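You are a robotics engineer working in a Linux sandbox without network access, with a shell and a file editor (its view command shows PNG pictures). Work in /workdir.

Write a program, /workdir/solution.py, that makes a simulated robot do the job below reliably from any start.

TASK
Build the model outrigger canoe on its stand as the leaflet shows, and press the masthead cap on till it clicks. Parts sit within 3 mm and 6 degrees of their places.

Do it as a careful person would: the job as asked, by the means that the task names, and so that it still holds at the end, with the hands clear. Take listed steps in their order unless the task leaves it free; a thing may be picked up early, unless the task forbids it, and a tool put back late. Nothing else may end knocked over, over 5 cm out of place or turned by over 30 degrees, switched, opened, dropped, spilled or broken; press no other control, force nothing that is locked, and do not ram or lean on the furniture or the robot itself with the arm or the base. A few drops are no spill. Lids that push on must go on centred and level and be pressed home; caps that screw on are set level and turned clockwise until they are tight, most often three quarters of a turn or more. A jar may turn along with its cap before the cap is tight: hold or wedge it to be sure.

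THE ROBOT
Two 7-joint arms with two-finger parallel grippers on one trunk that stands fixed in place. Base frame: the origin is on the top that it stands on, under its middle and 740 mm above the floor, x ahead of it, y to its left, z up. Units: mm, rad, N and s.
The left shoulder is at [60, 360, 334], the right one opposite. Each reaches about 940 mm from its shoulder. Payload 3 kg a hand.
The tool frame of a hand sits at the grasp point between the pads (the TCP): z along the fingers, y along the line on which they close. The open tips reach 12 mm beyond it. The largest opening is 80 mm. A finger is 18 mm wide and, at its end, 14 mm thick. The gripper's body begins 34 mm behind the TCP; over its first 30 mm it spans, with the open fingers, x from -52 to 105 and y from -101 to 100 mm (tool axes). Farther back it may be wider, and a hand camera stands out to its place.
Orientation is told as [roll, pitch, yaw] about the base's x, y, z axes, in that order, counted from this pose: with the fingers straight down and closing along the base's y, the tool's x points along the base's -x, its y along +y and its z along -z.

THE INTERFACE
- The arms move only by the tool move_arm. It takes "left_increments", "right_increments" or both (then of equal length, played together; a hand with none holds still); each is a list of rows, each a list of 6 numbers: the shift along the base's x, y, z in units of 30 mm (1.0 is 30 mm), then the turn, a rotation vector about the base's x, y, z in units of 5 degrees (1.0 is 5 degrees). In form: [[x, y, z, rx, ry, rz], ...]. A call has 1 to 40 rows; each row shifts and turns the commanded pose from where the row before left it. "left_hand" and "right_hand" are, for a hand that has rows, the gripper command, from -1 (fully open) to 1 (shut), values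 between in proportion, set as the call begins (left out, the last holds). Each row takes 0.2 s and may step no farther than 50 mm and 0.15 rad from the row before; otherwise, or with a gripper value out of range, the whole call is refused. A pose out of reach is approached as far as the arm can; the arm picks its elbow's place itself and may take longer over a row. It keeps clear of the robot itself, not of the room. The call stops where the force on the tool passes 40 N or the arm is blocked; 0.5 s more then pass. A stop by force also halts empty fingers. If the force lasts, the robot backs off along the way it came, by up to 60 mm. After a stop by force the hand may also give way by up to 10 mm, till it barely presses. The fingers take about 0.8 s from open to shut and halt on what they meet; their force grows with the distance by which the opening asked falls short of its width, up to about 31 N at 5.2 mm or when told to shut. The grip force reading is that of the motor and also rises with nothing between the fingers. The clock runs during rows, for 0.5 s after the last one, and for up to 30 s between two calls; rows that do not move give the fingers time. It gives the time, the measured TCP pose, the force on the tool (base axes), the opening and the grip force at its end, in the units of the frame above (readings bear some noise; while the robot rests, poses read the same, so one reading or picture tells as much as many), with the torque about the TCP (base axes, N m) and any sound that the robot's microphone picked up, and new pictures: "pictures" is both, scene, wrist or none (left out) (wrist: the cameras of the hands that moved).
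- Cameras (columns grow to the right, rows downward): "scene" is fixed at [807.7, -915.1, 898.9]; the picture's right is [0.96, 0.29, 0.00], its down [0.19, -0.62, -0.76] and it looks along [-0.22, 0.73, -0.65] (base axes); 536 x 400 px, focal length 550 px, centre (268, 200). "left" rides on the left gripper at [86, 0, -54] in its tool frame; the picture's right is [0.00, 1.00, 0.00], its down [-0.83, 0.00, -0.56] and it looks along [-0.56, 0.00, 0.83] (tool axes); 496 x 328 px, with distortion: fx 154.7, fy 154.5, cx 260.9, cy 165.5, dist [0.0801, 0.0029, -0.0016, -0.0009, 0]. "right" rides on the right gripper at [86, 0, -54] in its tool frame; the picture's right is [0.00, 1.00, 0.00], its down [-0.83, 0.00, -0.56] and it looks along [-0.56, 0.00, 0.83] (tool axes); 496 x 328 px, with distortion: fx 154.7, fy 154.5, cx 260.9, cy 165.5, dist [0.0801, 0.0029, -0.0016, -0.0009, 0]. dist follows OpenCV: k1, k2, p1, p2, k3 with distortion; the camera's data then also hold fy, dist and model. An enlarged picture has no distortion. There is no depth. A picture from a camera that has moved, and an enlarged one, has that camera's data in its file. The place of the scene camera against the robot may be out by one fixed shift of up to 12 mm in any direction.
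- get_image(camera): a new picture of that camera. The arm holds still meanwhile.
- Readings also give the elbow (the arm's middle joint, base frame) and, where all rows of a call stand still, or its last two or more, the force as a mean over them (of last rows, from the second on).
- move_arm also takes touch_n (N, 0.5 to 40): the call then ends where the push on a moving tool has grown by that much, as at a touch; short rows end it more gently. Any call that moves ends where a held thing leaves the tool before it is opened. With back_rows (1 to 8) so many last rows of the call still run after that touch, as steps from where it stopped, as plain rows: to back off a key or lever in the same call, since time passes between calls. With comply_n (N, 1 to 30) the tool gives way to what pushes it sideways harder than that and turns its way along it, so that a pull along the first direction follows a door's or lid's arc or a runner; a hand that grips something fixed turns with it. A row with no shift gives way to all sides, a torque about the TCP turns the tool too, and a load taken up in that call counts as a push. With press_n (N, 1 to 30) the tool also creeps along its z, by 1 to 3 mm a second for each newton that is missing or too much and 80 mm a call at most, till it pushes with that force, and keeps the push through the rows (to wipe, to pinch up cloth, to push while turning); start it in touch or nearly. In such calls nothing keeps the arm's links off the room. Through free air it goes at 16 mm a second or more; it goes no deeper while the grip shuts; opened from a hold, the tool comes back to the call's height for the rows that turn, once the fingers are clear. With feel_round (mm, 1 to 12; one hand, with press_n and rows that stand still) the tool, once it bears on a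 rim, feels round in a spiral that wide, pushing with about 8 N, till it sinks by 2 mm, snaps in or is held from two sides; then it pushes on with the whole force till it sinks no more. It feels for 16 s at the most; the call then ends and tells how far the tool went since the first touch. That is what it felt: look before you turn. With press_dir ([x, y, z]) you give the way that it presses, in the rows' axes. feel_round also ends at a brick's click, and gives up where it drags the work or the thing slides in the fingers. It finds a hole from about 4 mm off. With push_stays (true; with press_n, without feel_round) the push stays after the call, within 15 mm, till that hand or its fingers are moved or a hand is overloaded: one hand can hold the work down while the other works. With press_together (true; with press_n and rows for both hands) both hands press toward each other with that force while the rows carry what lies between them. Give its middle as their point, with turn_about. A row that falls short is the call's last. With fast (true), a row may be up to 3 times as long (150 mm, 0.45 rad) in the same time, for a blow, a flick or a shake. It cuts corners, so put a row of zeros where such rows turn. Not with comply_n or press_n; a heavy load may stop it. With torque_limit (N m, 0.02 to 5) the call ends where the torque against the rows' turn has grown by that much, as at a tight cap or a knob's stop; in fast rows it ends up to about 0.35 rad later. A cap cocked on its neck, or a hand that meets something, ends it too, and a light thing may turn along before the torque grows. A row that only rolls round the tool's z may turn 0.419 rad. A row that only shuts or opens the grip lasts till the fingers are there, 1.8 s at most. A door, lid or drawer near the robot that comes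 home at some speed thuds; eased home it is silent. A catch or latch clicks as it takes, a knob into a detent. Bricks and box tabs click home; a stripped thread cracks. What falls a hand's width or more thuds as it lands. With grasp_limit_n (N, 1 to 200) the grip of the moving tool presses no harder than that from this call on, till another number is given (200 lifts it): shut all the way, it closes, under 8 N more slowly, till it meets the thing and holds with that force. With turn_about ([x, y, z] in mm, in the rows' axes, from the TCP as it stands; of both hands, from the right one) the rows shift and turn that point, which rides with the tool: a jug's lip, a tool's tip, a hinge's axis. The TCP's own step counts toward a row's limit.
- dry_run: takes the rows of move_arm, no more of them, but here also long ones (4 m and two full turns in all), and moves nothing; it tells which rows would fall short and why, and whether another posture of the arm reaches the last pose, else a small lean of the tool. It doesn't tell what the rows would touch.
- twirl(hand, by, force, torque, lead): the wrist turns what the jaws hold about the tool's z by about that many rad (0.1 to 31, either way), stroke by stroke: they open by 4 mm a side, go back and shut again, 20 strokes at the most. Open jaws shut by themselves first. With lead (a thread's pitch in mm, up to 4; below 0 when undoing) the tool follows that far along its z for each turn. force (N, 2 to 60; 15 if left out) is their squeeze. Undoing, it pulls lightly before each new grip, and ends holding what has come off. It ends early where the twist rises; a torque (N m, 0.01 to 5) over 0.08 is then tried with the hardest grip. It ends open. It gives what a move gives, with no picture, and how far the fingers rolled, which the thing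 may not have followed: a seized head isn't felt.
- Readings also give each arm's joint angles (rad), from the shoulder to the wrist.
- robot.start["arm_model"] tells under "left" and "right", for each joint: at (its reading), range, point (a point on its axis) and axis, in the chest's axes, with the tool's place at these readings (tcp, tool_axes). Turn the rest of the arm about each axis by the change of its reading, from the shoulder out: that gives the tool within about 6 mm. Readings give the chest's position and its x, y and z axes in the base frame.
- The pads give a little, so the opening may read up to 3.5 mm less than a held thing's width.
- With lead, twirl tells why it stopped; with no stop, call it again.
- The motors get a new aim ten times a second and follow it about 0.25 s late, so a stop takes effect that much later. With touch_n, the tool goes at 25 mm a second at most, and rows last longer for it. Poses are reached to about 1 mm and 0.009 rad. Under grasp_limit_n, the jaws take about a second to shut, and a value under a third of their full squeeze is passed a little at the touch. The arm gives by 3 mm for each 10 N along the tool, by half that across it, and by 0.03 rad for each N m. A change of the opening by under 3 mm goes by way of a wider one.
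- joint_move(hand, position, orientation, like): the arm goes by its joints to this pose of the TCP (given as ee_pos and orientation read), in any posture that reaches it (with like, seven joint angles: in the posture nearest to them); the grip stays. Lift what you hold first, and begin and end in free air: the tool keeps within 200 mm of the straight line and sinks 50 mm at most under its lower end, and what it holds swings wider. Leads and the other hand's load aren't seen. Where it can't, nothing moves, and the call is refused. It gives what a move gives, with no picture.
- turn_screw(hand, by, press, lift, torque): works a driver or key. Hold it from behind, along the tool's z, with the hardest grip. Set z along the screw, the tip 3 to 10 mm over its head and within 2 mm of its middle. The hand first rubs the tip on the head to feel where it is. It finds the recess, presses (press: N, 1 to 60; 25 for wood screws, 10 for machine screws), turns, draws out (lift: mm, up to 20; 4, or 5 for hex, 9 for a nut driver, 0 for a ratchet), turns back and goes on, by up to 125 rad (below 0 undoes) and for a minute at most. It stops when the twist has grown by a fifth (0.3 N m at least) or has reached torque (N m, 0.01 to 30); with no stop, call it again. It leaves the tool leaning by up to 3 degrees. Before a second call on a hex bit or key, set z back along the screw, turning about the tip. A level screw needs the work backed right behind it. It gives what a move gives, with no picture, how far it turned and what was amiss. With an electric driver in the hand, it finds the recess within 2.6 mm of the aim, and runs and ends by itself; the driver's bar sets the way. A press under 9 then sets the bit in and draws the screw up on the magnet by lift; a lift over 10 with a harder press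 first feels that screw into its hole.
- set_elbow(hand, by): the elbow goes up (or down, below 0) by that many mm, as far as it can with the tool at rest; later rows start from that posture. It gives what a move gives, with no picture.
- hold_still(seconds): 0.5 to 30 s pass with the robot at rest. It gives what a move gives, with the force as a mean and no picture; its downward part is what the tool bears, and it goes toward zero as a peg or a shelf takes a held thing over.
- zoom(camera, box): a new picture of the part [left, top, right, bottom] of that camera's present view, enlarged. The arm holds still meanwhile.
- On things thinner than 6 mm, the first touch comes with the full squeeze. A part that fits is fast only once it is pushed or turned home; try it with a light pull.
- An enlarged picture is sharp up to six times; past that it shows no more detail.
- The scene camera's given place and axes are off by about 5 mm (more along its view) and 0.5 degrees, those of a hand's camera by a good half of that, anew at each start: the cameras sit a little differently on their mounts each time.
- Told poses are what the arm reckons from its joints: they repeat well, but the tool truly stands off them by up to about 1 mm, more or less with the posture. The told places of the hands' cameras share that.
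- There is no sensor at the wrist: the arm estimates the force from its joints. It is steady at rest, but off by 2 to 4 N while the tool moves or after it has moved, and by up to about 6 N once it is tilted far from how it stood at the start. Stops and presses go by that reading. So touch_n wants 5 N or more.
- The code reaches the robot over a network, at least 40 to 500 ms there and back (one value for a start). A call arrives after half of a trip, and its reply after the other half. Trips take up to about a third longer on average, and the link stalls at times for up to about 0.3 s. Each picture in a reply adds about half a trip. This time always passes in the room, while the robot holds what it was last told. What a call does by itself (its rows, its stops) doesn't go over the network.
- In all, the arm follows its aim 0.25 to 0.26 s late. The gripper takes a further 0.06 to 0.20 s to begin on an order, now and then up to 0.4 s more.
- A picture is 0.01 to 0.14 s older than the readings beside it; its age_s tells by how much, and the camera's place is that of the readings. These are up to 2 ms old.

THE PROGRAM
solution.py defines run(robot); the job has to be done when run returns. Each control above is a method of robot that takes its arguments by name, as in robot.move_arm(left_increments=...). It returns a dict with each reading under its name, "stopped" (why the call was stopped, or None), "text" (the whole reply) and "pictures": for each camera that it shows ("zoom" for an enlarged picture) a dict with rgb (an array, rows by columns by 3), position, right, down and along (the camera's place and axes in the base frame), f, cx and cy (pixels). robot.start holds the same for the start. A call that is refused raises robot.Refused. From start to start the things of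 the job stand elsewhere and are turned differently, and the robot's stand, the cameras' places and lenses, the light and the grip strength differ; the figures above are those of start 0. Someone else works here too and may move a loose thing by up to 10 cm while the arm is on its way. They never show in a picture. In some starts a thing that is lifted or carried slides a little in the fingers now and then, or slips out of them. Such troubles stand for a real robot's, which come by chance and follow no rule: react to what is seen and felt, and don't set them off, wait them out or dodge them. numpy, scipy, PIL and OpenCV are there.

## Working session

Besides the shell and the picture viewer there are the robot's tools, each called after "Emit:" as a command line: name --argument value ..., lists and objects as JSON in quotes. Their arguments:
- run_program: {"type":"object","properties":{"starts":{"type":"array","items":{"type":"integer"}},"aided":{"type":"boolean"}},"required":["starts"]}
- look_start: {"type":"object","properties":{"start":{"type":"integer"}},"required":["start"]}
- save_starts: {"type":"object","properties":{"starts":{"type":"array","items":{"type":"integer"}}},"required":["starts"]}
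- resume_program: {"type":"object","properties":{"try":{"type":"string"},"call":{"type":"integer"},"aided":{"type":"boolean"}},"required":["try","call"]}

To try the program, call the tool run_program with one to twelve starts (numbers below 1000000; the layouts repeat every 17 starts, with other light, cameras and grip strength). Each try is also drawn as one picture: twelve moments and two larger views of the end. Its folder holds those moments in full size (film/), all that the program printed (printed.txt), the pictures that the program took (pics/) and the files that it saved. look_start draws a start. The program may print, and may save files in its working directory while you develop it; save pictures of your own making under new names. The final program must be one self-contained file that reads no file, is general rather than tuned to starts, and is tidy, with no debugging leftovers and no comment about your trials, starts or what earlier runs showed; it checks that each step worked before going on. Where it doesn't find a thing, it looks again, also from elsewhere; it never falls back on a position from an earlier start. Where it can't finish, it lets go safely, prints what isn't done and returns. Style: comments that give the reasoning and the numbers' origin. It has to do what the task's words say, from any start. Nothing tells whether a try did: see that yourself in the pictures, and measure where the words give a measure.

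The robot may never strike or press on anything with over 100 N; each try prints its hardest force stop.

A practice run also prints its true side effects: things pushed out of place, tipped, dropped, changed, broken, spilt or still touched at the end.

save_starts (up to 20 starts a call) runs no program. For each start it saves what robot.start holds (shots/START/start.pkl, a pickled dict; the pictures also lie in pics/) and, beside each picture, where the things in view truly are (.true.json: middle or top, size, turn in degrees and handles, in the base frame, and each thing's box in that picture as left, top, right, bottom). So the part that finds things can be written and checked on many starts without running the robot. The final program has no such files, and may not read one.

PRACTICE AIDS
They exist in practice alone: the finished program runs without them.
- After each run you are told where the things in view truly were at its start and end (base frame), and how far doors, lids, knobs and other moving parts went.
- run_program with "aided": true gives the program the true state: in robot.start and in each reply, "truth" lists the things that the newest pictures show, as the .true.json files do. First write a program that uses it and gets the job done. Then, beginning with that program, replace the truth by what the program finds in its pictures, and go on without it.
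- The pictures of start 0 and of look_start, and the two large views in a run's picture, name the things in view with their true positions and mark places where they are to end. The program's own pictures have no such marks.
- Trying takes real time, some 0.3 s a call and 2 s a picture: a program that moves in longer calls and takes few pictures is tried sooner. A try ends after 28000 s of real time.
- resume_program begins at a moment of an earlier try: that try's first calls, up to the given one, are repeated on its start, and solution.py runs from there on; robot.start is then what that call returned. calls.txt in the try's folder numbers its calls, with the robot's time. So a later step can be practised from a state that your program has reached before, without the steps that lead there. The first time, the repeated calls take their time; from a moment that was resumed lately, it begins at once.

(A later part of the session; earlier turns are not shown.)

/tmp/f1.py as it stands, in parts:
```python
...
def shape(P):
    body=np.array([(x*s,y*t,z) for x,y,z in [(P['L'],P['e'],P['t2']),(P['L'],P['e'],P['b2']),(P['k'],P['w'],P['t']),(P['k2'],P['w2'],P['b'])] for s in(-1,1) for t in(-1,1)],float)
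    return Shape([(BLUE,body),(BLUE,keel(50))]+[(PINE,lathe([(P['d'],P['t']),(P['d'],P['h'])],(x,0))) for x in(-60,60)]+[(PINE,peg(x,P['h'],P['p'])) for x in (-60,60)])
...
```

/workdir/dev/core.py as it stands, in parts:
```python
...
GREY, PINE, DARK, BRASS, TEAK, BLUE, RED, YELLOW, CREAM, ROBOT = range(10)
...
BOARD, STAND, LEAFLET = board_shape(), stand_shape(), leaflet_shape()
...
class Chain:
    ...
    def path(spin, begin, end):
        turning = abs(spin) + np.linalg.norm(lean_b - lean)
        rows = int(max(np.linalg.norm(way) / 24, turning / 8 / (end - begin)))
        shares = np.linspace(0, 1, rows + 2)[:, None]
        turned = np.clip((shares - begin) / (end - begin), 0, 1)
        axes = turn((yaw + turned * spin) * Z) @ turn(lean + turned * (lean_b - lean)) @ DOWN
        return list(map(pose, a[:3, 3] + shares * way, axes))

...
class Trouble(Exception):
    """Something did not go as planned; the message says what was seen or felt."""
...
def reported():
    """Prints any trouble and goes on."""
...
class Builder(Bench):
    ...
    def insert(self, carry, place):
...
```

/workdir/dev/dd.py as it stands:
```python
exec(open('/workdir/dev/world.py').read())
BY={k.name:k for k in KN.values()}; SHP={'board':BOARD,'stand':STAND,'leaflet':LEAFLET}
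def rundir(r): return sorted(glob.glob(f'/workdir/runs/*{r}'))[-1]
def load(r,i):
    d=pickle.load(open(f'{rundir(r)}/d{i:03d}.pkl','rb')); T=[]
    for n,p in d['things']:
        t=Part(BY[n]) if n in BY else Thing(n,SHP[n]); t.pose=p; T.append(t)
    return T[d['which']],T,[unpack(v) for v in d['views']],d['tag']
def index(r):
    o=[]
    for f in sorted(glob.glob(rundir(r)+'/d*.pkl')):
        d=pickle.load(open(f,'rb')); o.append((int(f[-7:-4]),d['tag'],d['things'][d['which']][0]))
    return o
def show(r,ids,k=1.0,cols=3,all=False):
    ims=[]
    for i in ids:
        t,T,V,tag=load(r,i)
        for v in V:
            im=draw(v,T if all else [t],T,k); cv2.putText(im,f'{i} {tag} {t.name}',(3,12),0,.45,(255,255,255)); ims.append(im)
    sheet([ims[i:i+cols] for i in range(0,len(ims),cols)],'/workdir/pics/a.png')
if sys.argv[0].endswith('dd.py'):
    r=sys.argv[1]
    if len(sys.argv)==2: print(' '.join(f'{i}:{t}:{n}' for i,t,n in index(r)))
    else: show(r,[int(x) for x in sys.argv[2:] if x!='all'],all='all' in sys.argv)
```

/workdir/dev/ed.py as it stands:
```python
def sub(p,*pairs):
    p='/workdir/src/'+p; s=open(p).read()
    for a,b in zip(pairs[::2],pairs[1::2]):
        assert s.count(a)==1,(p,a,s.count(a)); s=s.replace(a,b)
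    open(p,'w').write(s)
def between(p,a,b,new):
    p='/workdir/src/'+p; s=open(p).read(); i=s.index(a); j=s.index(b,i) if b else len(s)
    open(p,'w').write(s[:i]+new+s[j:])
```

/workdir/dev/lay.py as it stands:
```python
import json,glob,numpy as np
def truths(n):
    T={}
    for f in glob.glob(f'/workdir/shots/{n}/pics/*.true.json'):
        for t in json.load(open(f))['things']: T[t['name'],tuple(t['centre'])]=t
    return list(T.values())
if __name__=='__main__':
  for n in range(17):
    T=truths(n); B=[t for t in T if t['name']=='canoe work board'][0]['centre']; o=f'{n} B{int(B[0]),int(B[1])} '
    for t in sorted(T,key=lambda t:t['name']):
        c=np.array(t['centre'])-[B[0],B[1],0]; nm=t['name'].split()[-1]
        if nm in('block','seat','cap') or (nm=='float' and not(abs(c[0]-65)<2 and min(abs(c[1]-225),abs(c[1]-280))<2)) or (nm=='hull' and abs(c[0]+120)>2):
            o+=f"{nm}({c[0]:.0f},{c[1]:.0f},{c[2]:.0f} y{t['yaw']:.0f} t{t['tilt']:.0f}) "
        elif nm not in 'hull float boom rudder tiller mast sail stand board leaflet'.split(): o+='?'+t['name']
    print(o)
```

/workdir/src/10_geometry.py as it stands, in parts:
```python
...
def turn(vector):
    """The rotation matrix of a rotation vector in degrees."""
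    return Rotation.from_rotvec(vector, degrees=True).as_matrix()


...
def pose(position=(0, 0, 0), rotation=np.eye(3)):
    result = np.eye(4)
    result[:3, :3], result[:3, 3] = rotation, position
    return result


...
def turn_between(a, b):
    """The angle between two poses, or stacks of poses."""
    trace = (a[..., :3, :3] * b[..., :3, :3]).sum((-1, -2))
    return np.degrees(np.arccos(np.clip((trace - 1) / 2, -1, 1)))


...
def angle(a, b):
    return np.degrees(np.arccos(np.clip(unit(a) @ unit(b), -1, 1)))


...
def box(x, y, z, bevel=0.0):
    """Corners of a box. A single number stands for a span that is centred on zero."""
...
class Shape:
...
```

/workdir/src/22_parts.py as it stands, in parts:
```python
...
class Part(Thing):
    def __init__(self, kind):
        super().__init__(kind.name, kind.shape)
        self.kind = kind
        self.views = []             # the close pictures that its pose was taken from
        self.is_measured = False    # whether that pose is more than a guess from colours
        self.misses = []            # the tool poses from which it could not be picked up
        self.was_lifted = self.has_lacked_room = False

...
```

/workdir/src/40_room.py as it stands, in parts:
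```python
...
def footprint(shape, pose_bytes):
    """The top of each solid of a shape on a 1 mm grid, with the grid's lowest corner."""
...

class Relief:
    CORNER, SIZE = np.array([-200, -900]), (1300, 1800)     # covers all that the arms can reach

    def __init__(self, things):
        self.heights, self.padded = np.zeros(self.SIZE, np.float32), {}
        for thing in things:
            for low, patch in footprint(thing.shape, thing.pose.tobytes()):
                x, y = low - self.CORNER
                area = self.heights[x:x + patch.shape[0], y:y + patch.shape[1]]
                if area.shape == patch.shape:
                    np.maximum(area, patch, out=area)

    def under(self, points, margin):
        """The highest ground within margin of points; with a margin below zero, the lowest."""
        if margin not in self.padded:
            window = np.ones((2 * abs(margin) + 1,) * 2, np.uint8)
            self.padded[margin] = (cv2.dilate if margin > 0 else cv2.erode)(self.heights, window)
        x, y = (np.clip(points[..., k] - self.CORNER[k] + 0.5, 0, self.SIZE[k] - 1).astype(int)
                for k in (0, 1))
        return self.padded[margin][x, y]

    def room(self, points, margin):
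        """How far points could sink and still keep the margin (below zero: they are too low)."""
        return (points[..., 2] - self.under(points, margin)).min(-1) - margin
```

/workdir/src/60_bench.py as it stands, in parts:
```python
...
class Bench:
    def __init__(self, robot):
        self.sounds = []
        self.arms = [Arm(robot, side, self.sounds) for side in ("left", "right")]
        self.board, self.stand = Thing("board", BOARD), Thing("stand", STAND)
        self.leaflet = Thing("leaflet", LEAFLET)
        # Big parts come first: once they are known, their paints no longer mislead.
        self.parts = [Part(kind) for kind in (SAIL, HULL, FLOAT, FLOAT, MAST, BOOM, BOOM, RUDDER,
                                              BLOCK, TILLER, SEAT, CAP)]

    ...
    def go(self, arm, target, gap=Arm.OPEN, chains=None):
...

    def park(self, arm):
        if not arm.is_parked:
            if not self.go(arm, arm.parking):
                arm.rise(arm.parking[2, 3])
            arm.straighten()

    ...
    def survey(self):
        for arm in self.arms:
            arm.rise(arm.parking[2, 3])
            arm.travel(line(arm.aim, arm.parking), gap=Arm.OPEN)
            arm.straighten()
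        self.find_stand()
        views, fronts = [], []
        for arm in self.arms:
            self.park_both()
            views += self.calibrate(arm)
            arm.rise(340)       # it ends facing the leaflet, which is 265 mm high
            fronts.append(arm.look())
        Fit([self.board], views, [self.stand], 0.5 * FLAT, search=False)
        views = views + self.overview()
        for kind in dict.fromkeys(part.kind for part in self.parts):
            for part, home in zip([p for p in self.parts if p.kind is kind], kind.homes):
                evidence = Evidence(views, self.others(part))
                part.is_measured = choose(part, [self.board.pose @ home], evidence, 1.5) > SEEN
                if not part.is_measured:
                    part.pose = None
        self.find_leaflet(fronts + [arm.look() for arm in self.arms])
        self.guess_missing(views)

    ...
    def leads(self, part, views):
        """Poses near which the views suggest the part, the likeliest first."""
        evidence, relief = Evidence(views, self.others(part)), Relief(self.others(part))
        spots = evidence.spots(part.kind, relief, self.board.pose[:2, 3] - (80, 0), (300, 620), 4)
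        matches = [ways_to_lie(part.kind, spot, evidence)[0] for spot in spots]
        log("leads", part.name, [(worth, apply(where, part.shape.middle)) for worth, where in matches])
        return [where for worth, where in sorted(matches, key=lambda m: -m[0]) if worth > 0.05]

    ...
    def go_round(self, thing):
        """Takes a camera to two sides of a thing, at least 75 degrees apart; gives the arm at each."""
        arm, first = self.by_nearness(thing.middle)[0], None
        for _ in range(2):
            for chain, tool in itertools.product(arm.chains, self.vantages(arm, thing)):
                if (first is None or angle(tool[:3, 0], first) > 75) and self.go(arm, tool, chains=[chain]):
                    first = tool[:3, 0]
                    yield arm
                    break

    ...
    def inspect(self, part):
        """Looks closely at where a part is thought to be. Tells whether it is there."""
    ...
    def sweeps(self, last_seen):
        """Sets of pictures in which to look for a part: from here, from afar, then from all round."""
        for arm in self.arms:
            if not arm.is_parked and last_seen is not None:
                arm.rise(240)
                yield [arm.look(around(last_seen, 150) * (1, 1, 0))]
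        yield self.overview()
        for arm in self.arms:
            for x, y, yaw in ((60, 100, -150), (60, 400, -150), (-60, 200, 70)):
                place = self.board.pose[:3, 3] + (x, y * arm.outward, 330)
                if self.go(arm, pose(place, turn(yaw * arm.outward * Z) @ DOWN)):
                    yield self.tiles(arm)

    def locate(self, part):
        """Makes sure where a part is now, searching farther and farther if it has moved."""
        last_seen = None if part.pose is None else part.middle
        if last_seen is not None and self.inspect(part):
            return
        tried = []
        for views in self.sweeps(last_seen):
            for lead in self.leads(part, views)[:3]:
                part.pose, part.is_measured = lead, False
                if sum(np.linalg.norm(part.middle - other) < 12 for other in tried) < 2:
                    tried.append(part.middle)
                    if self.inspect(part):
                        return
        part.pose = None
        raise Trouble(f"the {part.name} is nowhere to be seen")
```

```bash
cd /workdir && cat src/45_chain.py src/55_plan.py; cat dev/hooks.py dev/ed.py; cat /tmp/smoke.py; cat dev/exp_peck.py
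```

```text
# ----------------------------------------------------------------------------------------------
# The arm's joints, to foresee its posture, and ways through the air.
# ----------------------------------------------------------------------------------------------

DOWN = np.diag([-1.0, 1.0, -1.0])       # the tool's axes at orientation zero
APPROACH = 30.0                         # mm along the fingers by which the hand comes and leaves

# The lower half of a ball of radius 1, with points close enough that no mast fits between them.
DOME = np.array([(x, y, -np.sqrt(max(0, 1 - x * x - y * y))) for x in np.linspace(-1, 1, 7)
                 for y in np.linspace(-1, 1, 7) if x * x + y * y < 1.01])


class Chain:
    # In rad. At a joint's limit the arm would swing its elbow far out; at the elbow's it just stops.
    LIMIT_MARGINS = np.array([0.12, 0.12, 0.12, 0.02, 0.12, 0.12, 0.12])

    def __init__(self, model, chest, caution):
        self.zero, self.caution = np.array(model["at"]), caution
        self.limits = np.transpose(model["range"]) + caution * np.outer((1, -1), self.LIMIT_MARGINS)
        self.points, self.axes = apply(chest, model["point"]), unit(model["axis"]) @ chest[:3, :3].T
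        axes = Rotation.from_matrix(np.transpose(model["tool_axes"])).as_matrix()
        self.tool = chest @ pose(model["tcp"], axes)

    def forward(self, joints):
        """The tool's pose, and a point on each joint's axis with its direction."""
        turns = Rotation.from_rotvec(self.axes * (joints - self.zero)[:, None]).as_matrix()
        rotation, shift, points, axes = np.eye(3), np.zeros(3), [], []
        for point, axis, turned in zip(self.points, self.axes, turns):
            points.append(rotation @ point + shift)
            axes.append(rotation @ axis)
            rotation = rotation @ turned
            shift = points[-1] - rotation @ point
        return pose(shift, rotation) @ self.tool, np.array(points), np.array(axes)

    def follow(self, joints, target):
        """The joints after a short step, and whether it gets there. They move the least they can."""
        for _ in range(8):
            tool, points, axes = self.forward(joints)
            error = np.r_[(target - tool)[:3, 3] / 300,
                          np.radians(turn_of(target[:3, :3] @ tool[:3, :3].T))]
            if np.linalg.norm(error) < 0.003:
                return joints, True
            slope = np.vstack([np.cross(axes, tool[:3, 3] - points).T / 300, axes.T])
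            joints = joints + slope.T @ np.linalg.solve(slope @ slope.T + 0.004 * np.eye(6), error)
        return joints, False

    def spare(self, joints):
        """How far the joint that is nearest to its limit can still go, less the margin."""
        return np.minimum(joints - self.limits[0], self.limits[1] - joints).min()

    def is_clear(self, joints, relief):
        """Whether the links keep their margins. They are taken as rows of balls, sized from pictures."""
        tool, points, axes = self.forward(joints)
        elbow, wrist = points[3], points[4]
        back = axes[4] * np.sign(axes[4] @ (elbow - wrist))
        swaying = [(points[1], elbow, 70), (wrist + 384 * back, wrist + 190 * back, 58),
                   (wrist + 150 * back, wrist, 56),
                   (wrist + 150 * back + 70 * axes[5], wrist + 80 * axes[5], 50)]
        in_line = [(*apply(tool, [-140 * Z, -250 * Z]), 47)]     # with the tool, whatever the posture
        return all(relief.room(np.vstack([centre + radius * DOME for a, b, radius in links
                                          for centre in np.linspace(a, b, 4)]),
                               round(self.caution * margin)) >= 0
                   for links, margin in ((swaying, LINK_MARGIN), (in_line, TRAVEL_MARGIN)))

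    def trace(self, joints, path, relief, least=None):
        """The joints at the end of a path, or None if the arm cannot safely follow it."""
        if least is None:       # a joint that is within its margin already has to get out of it
            least = min(0.0, self.spare(joints) - 0.02)
        for tool in path:
            joints, arrives = self.follow(joints, tool)
            if not arrives or self.spare(joints) < least or not self.is_clear(joints, relief):
                return None
        return joints

    def can_end(self, joints, path, relief):
        """A quick test of the last pose of a path alone."""
        for tool in path[4::4]:
            joints, _ = self.follow(joints, tool)
        return self.trace(joints, path[-1:], relief, 0.0) is not None


def line(a, b, step=30.0, turn_step=8.0):
    """Poses in even steps from a (left out) to b."""
    off = difference(a, b)
    count = int(np.ceil(max(np.linalg.norm(off[:3]) / step, np.linalg.norm(off[3:]) / turn_step, 1)))
    return [a @ pose(off[:3] * share, turn(off[3:] * share))
            for share in np.arange(1, count + 1) / count]


def backed(tool, by=APPROACH):
    return tool @ pose(-by * Z)


def yaw_and_lean(tool):
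    lean = swing(-Z, tool[:3, 2])
    level = lean.T @ tool[:3, :3] @ DOWN
    return turn_of(level)[2], turn_of(lean) @ level


def crossings(a, b):
    """For each way round of turning, level paths from a to over b: turning evenly, late and early."""
    (yaw, lean), (yaw_b, lean_b) = yaw_and_lean(a), yaw_and_lean(b)
    short, way = (yaw_b - yaw + 180) % 360 - 180, (b - a)[:3, 3] * (1, 1, 0)

    def path(spin, begin, end):
        turning = abs(spin) + np.linalg.norm(lean_b - lean)
        rows = int(max(np.linalg.norm(way) / 24, turning / 8 / (end - begin)))
        shares = np.linspace(0, 1, rows + 2)[:, None]
        turned = np.clip((shares - begin) / (end - begin), 0, 1)
        axes = turn((yaw + turned * spin) * Z) @ turn(lean + turned * (lean_b - lean)) @ DOWN
        return list(map(pose, a[:3, 3] + shares * way, axes))

    return [[path(spin, *timing) for timing in ((0, 1), (0.5, 1), (0, 0.5))]
            for spin in (short, short - np.copysign(360, short))]


def exits(chain, tool, relief, skin):
    """The poses from which the way straight up may begin, for a hand that is at tool.

    Low down within 330 mm of its shoulder, the arm may not fold enough to rise, and has to slant out."""
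    yield tool
    outward = (tool[:3, 3] - chain.points[0]) * (1, 1, 0)
    if np.linalg.norm(outward) < 330 and tool[2, 3] < 90:
        for yaw in (0, 35, -35, 70, -70):
            far = shifted(tool, 140 * turn(yaw * Z) @ unit(outward) + 45 * Z)
            if relief.room(apply(np.array(line(tool, far, 12)), skin), 2 * PALM_MARGIN).min() >= 0:
                yield far


# The legs that lead out and up, the level path, the legs that lead down and in, and the last joints.
Way = collections.namedtuple("Way", "up across down joints")


def route(chain, joints, a, b, relief, skin):
    """A way from a to b that goes no higher than skin (tool frame) needs in order to pass, or None."""
    # Someone may have moved a loose part into the way. An empty hand passes over all of them, a
    # load only over the small ones: it is kept low, so that it has less far to fall.
    floor = 80 if skin is HAND_SKIN else 38
    for start, end in itertools.product(exits(chain, a, relief, skin), exits(chain, b, relief, skin)):
        leaving, coming = [line(a, start, 20)] * (start is not a), [line(end, b, 20)] * (end is not b)
        options = []
        for paths in crossings(start, end):
            if not chain.can_end(joints, sum(leaving + [paths[0], line(paths[0][-1], end)] + coming, []), relief):
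                continue
            for path in paths:
                points = apply(np.array(path), skin)
                needs = np.maximum(-relief.room(points, TRAVEL_MARGIN), floor - points[..., 2].min(1))
                needs[-1] = max(needs[-1], (end - start)[2, 3])
                # It climbs by 36 mm a row at most, two rows ahead of the need, and never sinks.
                rows = np.arange(len(path))
                rises = (needs - 36 * np.maximum(0, rows - rows[:, None] - 2)).max(1).clip(0)
                # The links may need more height than the hand does. A row counts as 2 mm of height.
                options += [(rises[-1] + more + 2 * len(path), rises + more, path) for more in (0, 70)]
        for _, rises, path in sorted(options, key=lambda option: option[0]):
            across = [shifted(tool, rise * Z) for tool, rise in zip(path, rises)]
            up = leaving + [line(start, across[0], 25)] * bool(rises[0] > 0)
            down = [line(across[-1], end, 20)] + coming
            arrival = chain.trace(joints, sum(up + [across] + down, [])[1::2] + [b], relief)
            if arrival is not None:
                return Way(up, across[1:], down, arrival)
    return None


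# ----------------------------------------------------------------------------------------------
# Choosing a grip that suits both where a part lies and where it has to go.
# ----------------------------------------------------------------------------------------------

# How much wider than a part the fingers open, the room that they then keep beside them, the cost.
PLAYS = [(16.0, 4, 0.0), (10.0, 3, 0.25), (7.0, 2, 0.6), (6.0, 1, 1.2)]
LEAST_PLAY = PLAYS[-1][0]
AWKWARD = 3.0       # the cost of a grip with two or three drawbacks at once


class End:
    """One end of a carry: what each grip costs with the part in each of some poses."""

    def __init__(self, arm, kind, poses, relief):
        self.kind, self.poses, self.relief = kind, poses, relief
        grips, widths, _ = kind.grips
        self.costs = np.full((len(poses), len(grips)), np.inf)
        self.gaps = {}
        # A first sieve: the corners of the fingertips and of the plug box, the camera and the palm.
        palm = np.vstack([box(*PALM_BOXES[k]) for k in range(3)])
        for costs, where in zip(self.costs, poses):
            tools = where @ grips
            lean = angle(tools[:, :3, 2], -Z)
            # The last joint is in mid range with the camera turned 45 degrees off the shoulder.
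            easy = turn(-45 * arm.outward * Z) @ unit((arm.shoulder - where[:3, 3]) * (1, 1, 0))
            for width in np.unique(widths):
                k = np.flatnonzero((widths == width) & (lean < 92))
                k = k[relief.room(apply(tools[k], palm), PALM_MARGIN) >= 0]
                tips = np.vstack([box(*spans) for spans in finger_boxes(width + LEAST_PLAY)[::3]])
                k = k[relief.room(apply(tools[k], tips), FINGER_MARGIN) >= 0]
                costs[k] = lean[k] / 120 + (lean[k] / 70) ** 2 + angle(tools[k, :3, 0], easy) / 500

    def tool(self, which, grip):
        return self.poses[which] @ self.kind.grips[0][grip]

    def examine(self, which, grip):
        """Tries the whole hand there, once, and raises the cost if it is cramped or does not fit."""
        if (which, grip) in self.gaps:
            return False
        tool, width = self.tool(which, grip), self.kind.grips[1][grip]
        way = np.array([backed(tool, by) for by in (0, 8, 18, APPROACH)])
        palm = apply(way[::3], PALM_SKIN)
        gap, cost = None, np.inf
        if self.relief.room(palm, PALM_MARGIN).min() >= 0:
            for play, beside, cramped in PLAYS:
                room = min(self.relief.room(apply(way, finger_skin(g)), margin).min() + margin
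                           for g, margin in ((width, FINGER_MARGIN), (width + play, beside)))
                if room >= FINGER_MARGIN:
                    gap = width + play
                    cost = (cramped + 0.2 * max(0, 2 * FINGER_MARGIN - room)
                            + 0.4 * (self.relief.room(palm, 2 * PALM_MARGIN).min() < 0))
                    break
        self.gaps[which, grip] = gap
        self.costs[which, grip] += cost
        return True

    def rule_out(self, which, grip):
        """If the arm cannot take up one grip, it cannot take up those that are nearly the same."""
        for costs, where in zip(self.costs, self.poses):
            tool, k = inverse(where) @ self.tool(which, grip), np.flatnonzero(np.isfinite(costs))
            grips = self.kind.grips[0][k]
            is_near = np.linalg.norm((grips - tool)[:, :3, 3], axis=1) < 25
            costs[k[is_near & (turn_between(grips, tool) < 5)]] = np.inf


@functools.lru_cache(maxsize=None)
def fouls(kind, grip):
    """Whether anything but the pads would touch the part, in the grip or on the way there."""
    tool, width = kind.grips[0][grip], kind.grips[1][grip]
    return any(kind.shape.touches(apply(backed(tool, by), finger_skin(width + 2)), 0.5)
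               or kind.shape.touches(apply(backed(tool, by), PALM_SKIN), PALM_MARGIN)
               for by in (0, 15, APPROACH))


def laden_skin(shape, held):
    """The outside of the hand together with a shape that it holds (tool frame)."""
    return np.vstack([HAND_SKIN, apply(held, np.vstack([shape.skin(400)[0], shape.corners]))])


class Plan:
    """The cheapest way for an arm to carry a part to one of some goals; found tells if there is any."""

    def __init__(self, arm, chain, part, goals, others):
        kind, relief, all_around = part.kind, Relief(others), Relief(others + [part])
        grips, widths, costs = kind.grips
        pick = End(arm, kind, kind.squared(part.pose) @ kind.twins, relief)
        for tool in part.misses:        # what has failed once is tried again only as a last resort
            pick.costs += 1.5 * (turn_between(pick.poses[:, None] @ grips, tool) < 25)
        put = End(arm, kind, goals, relief)
        live = np.flatnonzero(np.isfinite(pick.costs.min(0) + put.costs.min(0)))
        # Where it makes no other difference, the part is turned as little as it can be.
        turning = turn_between(pick.poses[:, None], put.poses) / 400
        self.arm, self.found, routes = arm, False, 0
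        while len(live) and routes < 250 and not self.found:
            totals = costs[live] + pick.costs[:, live].min(0) + put.costs[:, live].min(0)
            grip, self.cost = live[totals.argmin()], totals.min()
            live = live[np.isfinite(totals)]
            pairs = pick.costs[:, None, grip] + put.costs[:, grip] + turning
            a, b = np.unravel_index(pairs.argmin(), pairs.shape)
            if not len(live) or fouls(kind, grip):
                live = live[live != grip]
                continue
            if pick.examine(a, grip) or put.examine(b, grip):
                continue
            routes += 1
            grasp, release = pick.tool(a, grip), put.tool(b, grip)
            coming = route(chain, arm.joints, arm.aim, backed(grasp), all_around, HAND_SKIN)
            lifted = shifted(grasp, kind.lift * Z)
            joints = coming and chain.trace(coming.joints, [grasp, lifted], relief)
            if joints is None:
                pick.rule_out(a, grip)
                continue
            going = route(chain, joints, lifted, release, relief, laden_skin(kind.shape, inverse(grips[grip])))
            if not going or chain.trace(going.joints, [backed(release)], relief) is None:
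                put.rule_out(b, grip)
                continue
            self.found, self.grip, self.width = True, grips[grip], widths[grip]
            self.origin, self.goal, self.goal_index = pick.poses[a], put.poses[b], b
            self.pick_gap, self.put_gap = pick.gaps[a, grip], put.gaps[b, grip]
            log("plan", arm.side, part.name, "cost", self.cost, "grip", self.grip[:3, 3], self.width, self.pick_gap, self.put_gap, yaw_and_lean(grasp), yaw_and_lean(release), "high", going.across[-1][2, 3], "caution", chain.caution, "legs", len(coming.down), len(going.up), "tries", routes, len(pick.gaps))


# development only: logging
import pickle, time, numpy as np
np.set_printoptions(suppress=True, precision=2, linewidth=200)
_LOG=[None]
def _f(a):
    if isinstance(a,(float,np.floating)): return f'{a:.2f}'
    if isinstance(a,(list,tuple)): return '['+' '.join(_f(x) for x in a)+']'
    if isinstance(a,np.ndarray) and a.ndim==1: return '('+' '.join(f'{x:.1f}' if abs(x)>=10 else f'{x:.2f}' for x in a)+')'
    return str(a)
def log(*a):
    if _LOG[0] is None: _LOG[0]=open('log.txt','w')
    print(*[_f(x) for x in a],file=_LOG[0],flush=True)
def pack(v): return dict(rgb=v.rgb.astype('u1'),pose=v.pose,f=v.f,cx=v.centre[0]+.5,cy=v.centre[1]+.5,grey=v.grey,hands=[(2*(h.shape.solids[3].points[:,1].min()+.8),h.pose) for h in v.hands[:1]],load=[(h.name,h.pose) for h in v.hands[1:]],station=id(v.station))
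_N=[0]
def dump(tag,thing,views,bench):
    _N[0]+=1; T=bench.others(); log('   #',_N[0],tag)
    pickle.dump(dict(tag=tag,which=T.index(thing) if thing in T else -1,things=[(t.name,t.pose) for t in T],views=[pack(v) for v in views]),open(f'd{_N[0]:03d}.pkl','wb'))
def log_reply(reply):
    if reply.get('heard') or reply.get('stopped'): log('   !',reply.get('clock'),(reply.get('stopped') or '')[:110],reply.get('heard'))
def usage():
    import resource
    r=resource.getrusage(resource.RUSAGE_SELF); return f'cpu {r.ru_utime+r.ru_stime:.0f} rss {r.ru_maxrss//1024}'
def sub(p,*pairs):
    p='/workdir/src/'+p; s=open(p).read()
    for a,b in zip(pairs[::2],pairs[1::2]):
        assert s.count(a)==1,(p,a,s.count(a)); s=s.replace(a,b)
    open(p,'w').write(s)
def between(p,a,b,new):
    p='/workdir/src/'+p; s=open(p).read(); i=s.index(a); j=s.index(b,i) if b else len(s)
    open(p,'w').write(s[:i]+new+s[j:])
# runs the whole program against a kinematic stand-in whose pictures are blank and whose fits always agree
exec(open('/tmp/t4.py').read().split("if __name__")[0])
core.dump=lambda *a:None
L=[]; core.log=lambda *a:L.append(' '.join(hooks._f(x) for x in a))
n=int(sys.argv[1]); b=builder(n,0)
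class R:
    class Refused(Exception): pass
    def __init__(s): s.t={a.side:a.tool for a in b.arms}; s.j={a.side:a.joints for a in b.arms}; s.j0=dict(s.j); s.g={'left':80,'right':80}; s.clock=0; s.A={a.side:a for a in b.arms}
    def rep(s,**k):
        d=dict(stopped=None,clock=s.clock,text='',**k)
        for h,t in s.t.items(): d.update({h+'_ee_pos':t[:3,3],h+'_orientation':Rotation.from_matrix(t[:3,:3]@DOWN).as_euler('xyz'),h+'_joint angles':s.j[h],h+'_force':[0,0,0],h+'_finger_gap':s.g[h]})
        return d
    def move_arm(s,**k):
        h='left' if 'left_increments' in k else 'right'; rows=np.array(k[h+'_increments']); assert 1<=len(rows)<=40
        for r in rows:
            assert np.linalg.norm(r[:3])*30<=50 and np.radians(np.linalg.norm(r[3:])*5)<=.15,r
            s.t[h]=pose(s.t[h][:3,3]+30*r[:3],turn(5*r[3:])@s.t[h][:3,:3]); s.j[h],ok=s.A[h].chain.follow(s.j[h],s.t[h]); s.clock+=.2
            if not ok or s.A[h].chain.spare(s.j[h])<-.05: print('reach',h,s.t[h][:3,3],s.j[h])
        if h+'_hand' in k: s.g[h]=(1-k[h+'_hand'])*40 or b.carry.plan.width-1
        return s.rep(heard='snap' if b.places[10].part else None)
    def hold_still(s,seconds): return s.rep()
    def joint_move(s,hand,position,orientation,like): s.t[hand]=pose(position,DOWN); s.j[hand]=s.j0[hand]; return s.rep()
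    def zoom(s,camera,box): return dict(pictures=dict(zoom=dict(rgb=np.full((328,496,3),100),f=150,cx=248,cy=164)))
r=R()
for a in b.arms: a.robot=r; a.grey=np.full(3,100.); a.sounds=b.sounds; a.is_parked=True
for p in b.parts: p.is_measured=p.kind is not CAP
def fi(s,things,views,others,spread,frame=None,search=True): s.things=things; s.before=[t.pose for t in things]; s.frame=np.eye(4); s.change=np.zeros(6); s.score=.95; s.count=100; np.array(spread,float).reshape(6)
Fit.__init__=fi; core.LIMIT_MM=5; core.ways_to_lie=lambda *a:[(0,np.eye(4))]
b.clear_ground(); print([p.kind.name for p in b.build()],r.clock)
for a in b.arms: b.park(a)
print('\n'.join(l[:150] for l in L if 'TROUBLE' in l))
b.places[10].part=None; b.set_right(b.parts[[p.kind for p in b.parts].index(SAIL)],b.places[10]); b.take_stock(b.loose())


_insert = Builder.insert
def insert(self, carry, place):
    if place.kind in (SAIL, TILLER, CAP) and not place.tries:
        depth, arm = place.kind.depth, carry.arm
        carry.bring_over(self.goal(place), depth + HOVER)
        pattern = [(0, 0)] + [(r, a) for r in (1.1, 2.1) for a in range(0, 360, 45 if place.kind is SAIL else 90)]
        for k, (r, a) in enumerate(pattern):
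            if place.kind is not TILLER or k % 3 == 0:
                self.look_at_place(carry, place)
            if k % 3 == 0: carry.look_at_part()
            goal = self.goal(place); seat, way = carry.tool_for(goal), goal[:3, 2]
            carry.check(arm.ease_to(shifted(seat, (depth + 2) * way + r * turn(a * Z)[:, 0]), 9 * way, touch_n=TOUCH))
            def off():
                d = (arm.tool @ carry.held - goal)[:3, 3]; h = d @ way
                return np.r_[(d - h * way)[:2], h - depth]
            a0 = off()
            carry.move_to(shifted(arm.aim, -(a0[2] + 6.5) * way), 1.5, touch_n=8)
            log("PECK", place.kind.name, r, a, a0, off(), arm.force, apply(goal, depth * Z))
            carry.move_to(shifted(arm.tool, (seat - arm.tool)[:3, 3] @ way * way + (depth + HOVER) * way), 4)
    _insert(self, carry, place)
Builder.insert = insert
_init = Builder.__init__
def init(self, robot):
    _init(self, robot)
    self.places = [p for p in self.places if p.kind in (HULL, BLOCK, RUDDER, TILLER, MAST, SAIL, CAP)]
    self.TRIES = 3
Builder.__init__ = init
def clear_ground(self):
    log("truth", [t for t in self.arms[0].robot.start["truth"] if "leaflet" in t["name"]])
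    SAIL.sites = SAIL.sites[:1] if self.board.pose[1, 3] > -20 else SAIL.sites[1:]
Builder.clear_ground = clear_ground
```

```bash
cd /workdir && python3 dev/lay.py 2>&1 | tail -n 20 | cut -c1-220; sed -n 95,140p src/20_kit.py; cat src/25_colour.py; cat dev/lg.sh
```

```text
0 B(455, 10) block(-68,-328,21 y15 t0) cap(-52,407,8 y-8 t132) float(69,430,29 y-158 t0) seat(-4,-349,17 y151 t0) 
1 B(555, -40) block(-105,-345,21 y-147 t0) cap(-17,276,21 y125 t0) float(57,376,29 y-4 t0) seat(-185,-312,12 y113 t19) 
2 B(555, -140) block(-22,-385,9 y-4 t0) cap(-13,356,21 y34 t0) float(92,448,10 y-138 t90) seat(-187,-350,11 y113 t18) 
3 B(555, 10) block(-98,-369,18 y-117 t20) cap(131,406,7 y39 t88) seat(-9,-207,17 y-145 t0) 
4 B(505, -90) hull(-156,-57,42 y-87 t0) block(21,-379,16 y-145 t16) cap(-71,34,21 y72 t0) seat(47,-201,17 y-55 t0) 
5 B(555, -140) block(-124,-367,19 y100 t24) cap(-67,3,21 y-19 t0) float(-163,283,41 y-88 t0) float(150,310,41 y101 t0) seat(-53,-193,17 y-111 t0) 
6 B(555, -90) block(-157,-371,18 y-119 t19) cap(-64,198,21 y123 t0) seat(-219,-257,5 y13 t0) 
7 B(505, 10) block(110,-372,17 y-19 t22) cap(179,-58,9 y-129 t0) float(-17,345,41 y-108 t0) seat(-141,-415,5 y130 t0) 
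8 B(505, 10) block(3,-373,15 y0 t27) cap(-70,260,21 y-96 t0) float(15,413,29 y26 t0) seat(-232,-277,5 y-49 t0) 
9 B(555, -90) block(135,-372,18 y-33 t20) cap(129,349,21 y89 t0) seat(-92,-370,12 y-97 t27) 
10 B(555, -40) block(-128,-355,21 y104 t0) cap(142,375,9 y-48 t0) seat(82,-204,17 y39 t0) 
11 B(505, 10) block(18,-401,9 y-173 t0) cap(186,294,9 y34 t0) seat(-68,-333,17 y-120 t0) 
12 B(555, 10) block(26,-201,21 y-48 t0) cap(40,387,9 y153 t0) float(127,407,30 y104 t3) seat(-233,-296,5 y-57 t0) 
13 B(555, 10) block(-139,-338,21 y39 t0) cap(78,373,8 y-176 t90) float(-36,388,30 y61 t5) seat(12,-195,17 y-174 t0) 
14 B(555, -140) hull(-149,-57,42 y86 t0) block(45,-391,9 y-157 t0) cap(-70,149,21 y-71 t0) float(7,359,41 y79 t0) seat(127,-370,12 y-9 t25) 
15 B(555, 10) block(-37,-367,18 y164 t27) cap(24,243,21 y-7 t0) float(41,410,29 y154 t0) seat(-216,-322,5 y94 t0) 
16 B(505, 10) hull(-83,-70,42 y-90 t0) block(106,-384,15 y32 t23) cap(-82,329,21 y-176 t0) seat(-125,-341,17 y-25 t0) 
    return Shape([(TEAK, box((-18, 6), 12, (0, 20))), (TEAK, pin), (TEAK, tenon), (RED, blade)],
                 rounding=0.8)


def tiller_shape():
    return Shape([(DARK, box(22, 13, (0, 13))), (DARK, box((11, 48), 8, (0, 8), 1.5))],
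                 mortise(6.6, (0, 13)), 0.8)


def mast_shape():
    return Shape([(PINE, lathe([(7.5, 0), (10, 1.5), (10, 37), (9.3, 135)])),
                  (PINE, lathe([(5.7, 135), (5.7, 159.5), (3.5, 162)]))])


def sail_shape():
    """The origin is at the lower mouth of the collar; yard and cloth hang on its port side."""
    tack, peak = np.array([104, 11, -71.2]), np.array([-106.4, 11, 88.9])
    yard = lathe([(6, 0), (6, np.linalg.norm(peak - tack))], sides=16) @ swing(Z, peak - tack).T
    cloth = plate([(94, -68.7), (-100, 83), (-97.5, -88.5)], (11.4, 12.6))
    return Shape([(DARK, box(18, 16, (0, 16))), (DARK, yard + tack), (CREAM, cloth)],
                 bore(6.7, 0, (0, 16)), 0.2)


def cap_shape():
    return Shape([(RED, lathe([(15, 0), (15, 13), (6, 18)], sides=32))], bore(8, 0, (0,)), 0, 35)


def finger_boxes(gap):
    """Spans (x, y, z) of the fingers in the tool frame: tip, slanted middle (two steps), root."""
    return [((-wide, wide), sorted((s * (gap / 2 + inner), s * (gap / 2 + outer))), z)
            for s in (-1, 1)
            for wide, inner, outer, z in [(9, 0, 14.5, (-6, 12)), (10, 8.5, 21, (-14, -6)),
                                          (10.5, 11, 26.5, (-36, -14))]]


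@functools.lru_cache(maxsize=None)
def fingers_shape(gap):
    """The fingers and the palm as they hide things from a camera, a little oversize."""
    spans = finger_boxes(gap) + [((-19, 19), (-102, 102), (-50, -34))]
    return Shape([(ROBOT, box(*[(low - 0.8, high + 0.8) for low, high in span])) for span in spans])


BOARD, STAND, LEAFLET = board_shape(), stand_shape(), leaflet_shape()
STAND_ON_BOARD = upright((55, 0, 24), 90)       # between the four corner pieces


# ----------------------------------------------------------------------------------------------
# Colour. Light and cameras differ, so every colour is taken relative to the grey of the board.
# ----------------------------------------------------------------------------------------------

# For each paint, as sampled from pictures: redness log(R/G), yellowness log(G/B), log brightness;
# the direction (degrees) in which shade and gloss spread the first two; the spreads along and
# across that direction, and that of the brightness.
PAINTS = {
    GREY: (0.00, 0.00, -0.10, 60, 0.035, 0.020, 0.30),
    PINE: (0.22, 0.33, 0.33, 65, 0.050, 0.025, 0.30),
    DARK: (0.28, 0.08, -0.65, 15, 0.110, 0.045, 0.35),
    BRASS: (0.27, 0.59, 0.00, 65, 0.090, 0.035, 0.45),
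    TEAK: (0.38, 0.35, 0.12, 67, 0.090, 0.030, 0.28),     # the table too
    BLUE: (-0.54, -0.24, -0.35, 15, 0.110, 0.040, 0.30),
    RED: (0.95, 0.05, -0.20, 0, 0.170, 0.065, 0.30),
    YELLOW: (0.22, 1.03, 0.30, 90, 0.170, 0.050, 0.40),
    CREAM: (0.11, 0.10, 0.40, 55, 0.050, 0.028, 0.28),    # sailcloth and paper
}


def tones(rgb):
    """Redness, yellowness and brightness. The 12 keeps the grain of dark pixels in bounds."""
    r, g, b = np.moveaxis(np.log(np.asarray(rgb, np.float32) + 12), -1, 0)
    return np.stack([r - g, g - b, (r + g) / 2], -1)


def paint_chances(rgb, grey):
    """For each paint, a picture of the chance that a pixel shows it."""
    red, yellow, bright = np.moveaxis(tones(rgb) - tones(grey), -1, 0)
    densities = []
    for a, b, light, way, along, across, shade in PAINTS.values():
        c, s = np.float32([np.cos(np.radians(way)), np.sin(np.radians(way))])
        distance = ((((red - a) * c + (yellow - b) * s) / along) ** 2
                    + (((yellow - b) * c - (red - a) * s) / across) ** 2
                    + ((bright - light) / shade) ** 2)
        densities.append((1 + distance / 5) ** -4 / (along * across * shade))   # Student's t
    # The constant stands for all colours that are not in the table.
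    return np.array(densities) / (sum(densities) + 0.5)


#!/bin/sh
# lg.sh RUN PATTERN [width]
grep -hE "$2" /workdir/runs/$1/log.txt | cut -c1-${3:-150}
```

```bash
cd /workdir && ls; ls tries 2>/dev/null | tail -n 12; cat /tmp/t4.py; cat dev/refit.py
```

```text
build.sh
dev
pics
runs
shots
solution.py
src
start0
tab.py
exec(open('/workdir/dev/world.py').read())
def builder(n,upto):
    fixed,parts=world(n); b=Builder(FakeRobot(n)); b.arms=arms(n); b.board,b.stand,b.leaflet=fixed; b.parts=parts
    for pl in b.places[:upto]:
        p=[q for q in parts if q.kind is pl.kind and q not in b.model()][0]; p.pose=b.goal(pl); pl.part=p
    return b
if __name__=='__main__':
    b=builder(0,11); part=[p for p in b.parts if p.kind is CAP][0]; print(part.pose, [angle(r[:,2],Z) for r in CAP.rests]); t=time.time()
    S=list(b.free_spots(part)); print(S,time.time()-t)
    spots=[upright(s,y) for s in S for y in range(0,360,30)]
    for rest in CAP.rests:
        pl=b.plan(part,spots@part.shape.resting(rest)); print(pl and pl.goal[:3,3],time.time()-t)
        if pl: break
    part.pose=pl.goal; b.plan(part,b.goal(b.places[11])@CAP.twins)
    for k in KINDS: print(k.name,[round(angle(r[:,2],Z)) for r in k.rests])
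exec(open('/workdir/dev/dd.py').read().split("if sys.argv[0]")[0])
def soft(things,views,others,w=1.0):
    tot=0;n=0
    for v in views:
        o=Outline(v,things,[t for t in others if t not in things],900)
        if len(o.points)<5: continue
        off,wo=o.crossings(5)
        s=(np.minimum(wo/0.4,1)*np.exp(-.5*(off/w)**2)).max(1)
        k=np.where(o.sure,1,.3); tot+=(s*k).sum(); n+=k.sum()
    return tot/n
def descend(P,steps,score,rounds=3):
    best=score(P); print('start',best)
    for r in range(rounds):
        for k,st in steps.items():
            st=st/(1.6**r)
            for d in (st,-st):
                moved=False
                while True:
                    Q=dict(P); Q[k]=P[k]+d; s=score(Q)
                    if s>best+1e-4: best=s;P=Q;moved=True
                    else: break
                if moved: break
        print(r,round(best,3),{k:round(v,2) for k,v in P.items()},flush=True)
    return P
def bench_of(r,i,built=0):
    t,T,V,_=load(r,i); n=int(r.split('start')[1])%17; b=Builder(FakeRobot(n)); b.arms=arms(n); b.board,b.stand,b.leaflet=T[:3]; b.parts=T[3:]
    for pl in b.places[:built]: pl.part=min([q for q in b.parts if q.kind is pl.kind and q not in b.model()],key=lambda q:q.offset_from(b.goal(pl)))
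    return b,t,V
```

```bash
cd /workdir && cat > /tmp/e1.py <<'EOF'
import sys; sys.path.insert(0,'/workdir/dev')
from ed import *
sub('40_room.py',
'''class Relief:
    CORNER''','''# The table ends 600 mm to either side of the board's middle, and other furniture stands next to it.
BEYOND = Shape([(GREY, box(600, y, (0, 300))) for y in ((-740, -610), (610, 740))])


class Relief:
    CORNER''',
'''            for low, patch in footprint(thing.shape, thing.pose.tobytes()):
                x, y = low - self.CORNER
                area = self.heights[x:x + patch.shape[0], y:y + patch.shape[1]]
                if area.shape == patch.shape:
                    np.maximum(area, patch, out=area)
''','''            for shape in (BOARD, BEYOND) if thing.shape is BOARD else (thing.shape,):
                for low, patch in footprint(shape, thing.pose.tobytes()):
                    x, y = low - self.CORNER
                    area = self.heights[x:x + patch.shape[0], y:y + patch.shape[1]]
                    if area.shape == patch.shape:
                        np.maximum(area, patch, out=area)
''',
'np.array([-200, -900]), (1300, 1800) ','np.array([-200, -1000]), (1300, 2000)')
sub('22_parts.py',
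'''        self.was_lifted = self''','''        self.false_leads = []       # the places where it has been looked for in vain
        self.was_lifted = self''')
sub('60_bench.py',
'''        self.sounds = []
''','''        self.sounds = []
        self.barred = []        # tool poses at which an arm has failed to arrive
''',
'''    def park(self, arm):''','''    def venture(self, arm, vantage, chains=None):
        """Goes to a vantage, unless it is much like one that has turned out to be out of reach."""
        if not any(np.linalg.norm((vantage - tool)[:3, 3]) < 80 and turn_between(vantage, tool) < 45
                   for tool in self.barred):
            with reported():
                return self.go(arm, vantage, chains=chains)
            self.barred.append(vantage)
        return False

    def park(self, arm):''',
'''angle(tool[:3, 0], first) > 75) and self.go(arm, tool, chains=[chain]):''','''angle(tool[:3, 0], first) > 75) and self.venture(arm, tool, [chain]):''',
'''if self.go(arm, pose(place, turn(yaw''','''if self.venture(arm, pose(place, turn(yaw''')
between('60_bench.py','        tried = []\n','        part.pose = None\n        raise Trouble(f"the {part.name} is nowhere',
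'''        for views in self.sweeps(last_seen):
            for lead in self.leads(part, views)[:3]:
                part.pose, part.is_measured = lead, False
                if sum(np.linalg.norm(part.middle - other) < 12 for other in part.false_leads) < 2:
                    part.false_leads.append(part.middle)
                    if self.inspect(part):
                        part.false_leads = []
                        return
''')
sub('60_bench.py','''        part.pose = None
        raise Trouble(f"the {part.name} is nowhere''','''        part.pose, part.false_leads = None, []
        raise Trouble(f"the {part.name} is nowhere''')
EOF
python3 /tmp/e1.py && grep -n "def turn_between" -A6 src/10_geometry.py; sed -n '/^class Fit/,$p' src/30_vision.py; cat /tmp/s2.py
```

```text
69:def turn_between(a, b):
70-    """The angle between two poses, or stacks of poses."""
71-    trace = (a[..., :3, :3] * b[..., :3, :3]).sum((-1, -2))
72-    return np.degrees(np.arccos(np.clip((trace - 1) / 2, -1, 1)))
73-
74-
75-def swing(a, b):
class Fit:
    """Moves things, as one body, till their edges lie on the edges in the views.

    spread tells how far they may be off along and about the axes of frame. Afterwards score is the
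    share of their edges that the pictures bear out, and covariance tells how well each of the six
    ways of moving is pinned down."""

    ARM_ERROR = 0.3     # mm by which the arm's own error differs between nearby postures

    def __init__(self, things, views, others, spread, frame=None, search=True):
        self.things, self.views = things, views
        self.others = [t for t in others if t not in things]
        self.spread = np.array(spread, float)
        self.frame = pose(things[0].middle, things[0].pose[:3, :3]) if frame is None else frame
        self.before = [t.pose for t in things]
        self.change, self.score, self.count = np.zeros(6), 0.0, 0
        self.covariance = np.diag(self.spread ** 2)
        # The last station is taken as true; each other one may be shifted a little against it.
        self.stations = [s for s in dict.fromkeys(v.station for v in views)
                         if s != views[-1].station]
        self.shifts = np.zeros(3 * len(self.stations))
        if search:
            self.search()
        for reach in (7, 4, 3):
            self.polish(reach)

    def move(self, change):
        self.change = change
        for thing, before in zip(self.things, self.before):
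            thing.pose = nudge(self.frame, change) @ before

    def undo(self):
        self.move(np.zeros(6))

    def pivot(self):
        return self.frame @ pose(self.change[:3])

    def outlines(self, most):
        outlines = [Outline(view, self.things, self.others, most) for view in self.views]
        return [o for o in outlines if len(o.points) >= 5]

    def search(self):
        """Narrows a swarm of trial poses down on ever sharper edge maps."""
        random = np.random.default_rng(0)
        covariance = np.diag(self.spread ** 2)
        for round_ in range(9):
            if round_ % 3 == 0:
                outlines, origin = self.outlines(160), self.change
                flows = [o.view.flow(o.points, self.pivot()).astype(np.float32) for o in outlines]
            if not outlines:
                return
            trials = random.multivariate_normal(self.change, covariance, 700)
            trials[0] = self.change
            worth = 0.0
            for o, flow in zip(outlines, flows):
                moved = flow @ (trials - origin).astype(np.float32).T
                scatter = np.median((moved * o.normal[..., None]).sum(1).std(1))
                blur = int(2 ** np.clip(np.round(np.log2(0.7 * scatter + 1e-3)), 2, 5))
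                at = np.rint(moved + o.pixels[..., None]).astype(int)
                u, v = (np.clip(at[:, k], 0, o.view.size[k] - 1) for k in (0, 1))
                way = np.rint(np.arctan2(o.normal[:, 1], o.normal[:, 0]) * 6 / np.pi).astype(int)
                for paint in np.unique(o.paint):
                    k = o.paint == paint
                    found = o.view.edge_maps(paint, blur)[way[k, None] % 12, v[k], u[k]]
                    worth = worth + (np.where(o.sure[k, None], 1, np.float32(0.4)) * found).sum(0) / 255
            worth = worth / sum(len(o.points) for o in outlines)
            worth -= 0.003 * ((trials / self.spread) ** 2).sum(1)
            best = trials[np.argsort(-worth)[:30]]
            self.move(best[:6].mean(0))
            covariance = 0.9 * np.cov(best.T) + 0.15 * covariance

    def polish(self, reach):
        """Least squares on the nearest edges, within reach pixels of where they are expected."""
        rows, offsets, worths, sure = [], [], [], []
        for o in self.outlines(500):
            slope = (o.view.flow(o.points, self.pivot()) * o.normal[..., None]).sum(1)
            row = np.hstack([slope] + [slope[:, :3] * (o.view.station == s) for s in self.stations])
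            o.pixels = o.pixels + o.normal * (row[:, 6:] @ self.shifts)[:, None]
            offset, worth = o.crossings(reach)
            rows.append(row), offsets.append(offset), worths.append(worth), sure.append(o.sure)
        if not rows:
            return
        rows, offsets, worths, sure = (np.concatenate(c) for c in (rows, offsets, worths, sure))
        state, step = np.r_[self.change, self.shifts], np.zeros(rows.shape[1])
        prior = 1 / np.r_[self.spread, np.full(len(self.shifts), self.ARM_ERROR)] ** 2
        each, trust = np.arange(len(rows)), np.where(sure, 1.0, 0.3)
        for width in np.geomspace(reach / 2, 1.0, 8):
            nearness = worths * np.exp(-0.5 * ((offsets - (rows @ step)[:, None]) / width) ** 2)
            choice = nearness.argmax(1)
            # Neighbouring points share their errors, so each counts as if good to 3 pixels only.
            weight = trust * nearness[each, choice] / 3.0 ** 2
            information = rows.T * weight @ rows + np.diag(prior)
            step = np.linalg.solve(information,
                                   rows.T @ (weight * offsets[each, choice]) - prior * state)
        self.move(self.change + step[:6])
        self.shifts = self.shifts + step[6:]
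        self.covariance = np.linalg.inv(information)[:6, :6]
        close = np.abs(offsets - (rows @ step)[:, None]) < 1.8
        borne_out = np.minimum((worths * close).max(1) / 0.4, 1)
        self.count = int(sure.sum())
        self.score = float(borne_out[sure].sum() / (self.count + 5))


# survey against recorded pictures
exec(open('/tmp/smoke.py').read().split("for p in b.parts: p.is_measured")[0])
W=survey(n)[0]; b.parts=Bench(FakeRobot(n)).parts; b.board.pose=b.stand.pose=b.leaflet.pose=None
order=[0,1, 2,3,4,5,0, 6,7,8,9,1]+list(range(10,18))+[0,1]
def look(s,points=None,load=None):
    v=W[order.pop(0)]; s.tool=v.hands[0].pose; s.mount=inverse(s.tool)@v.pose; return v
Arm.look=look
b.survey(); print('\n'.join(l[:150] for l in L if 'guess' not in l))
```

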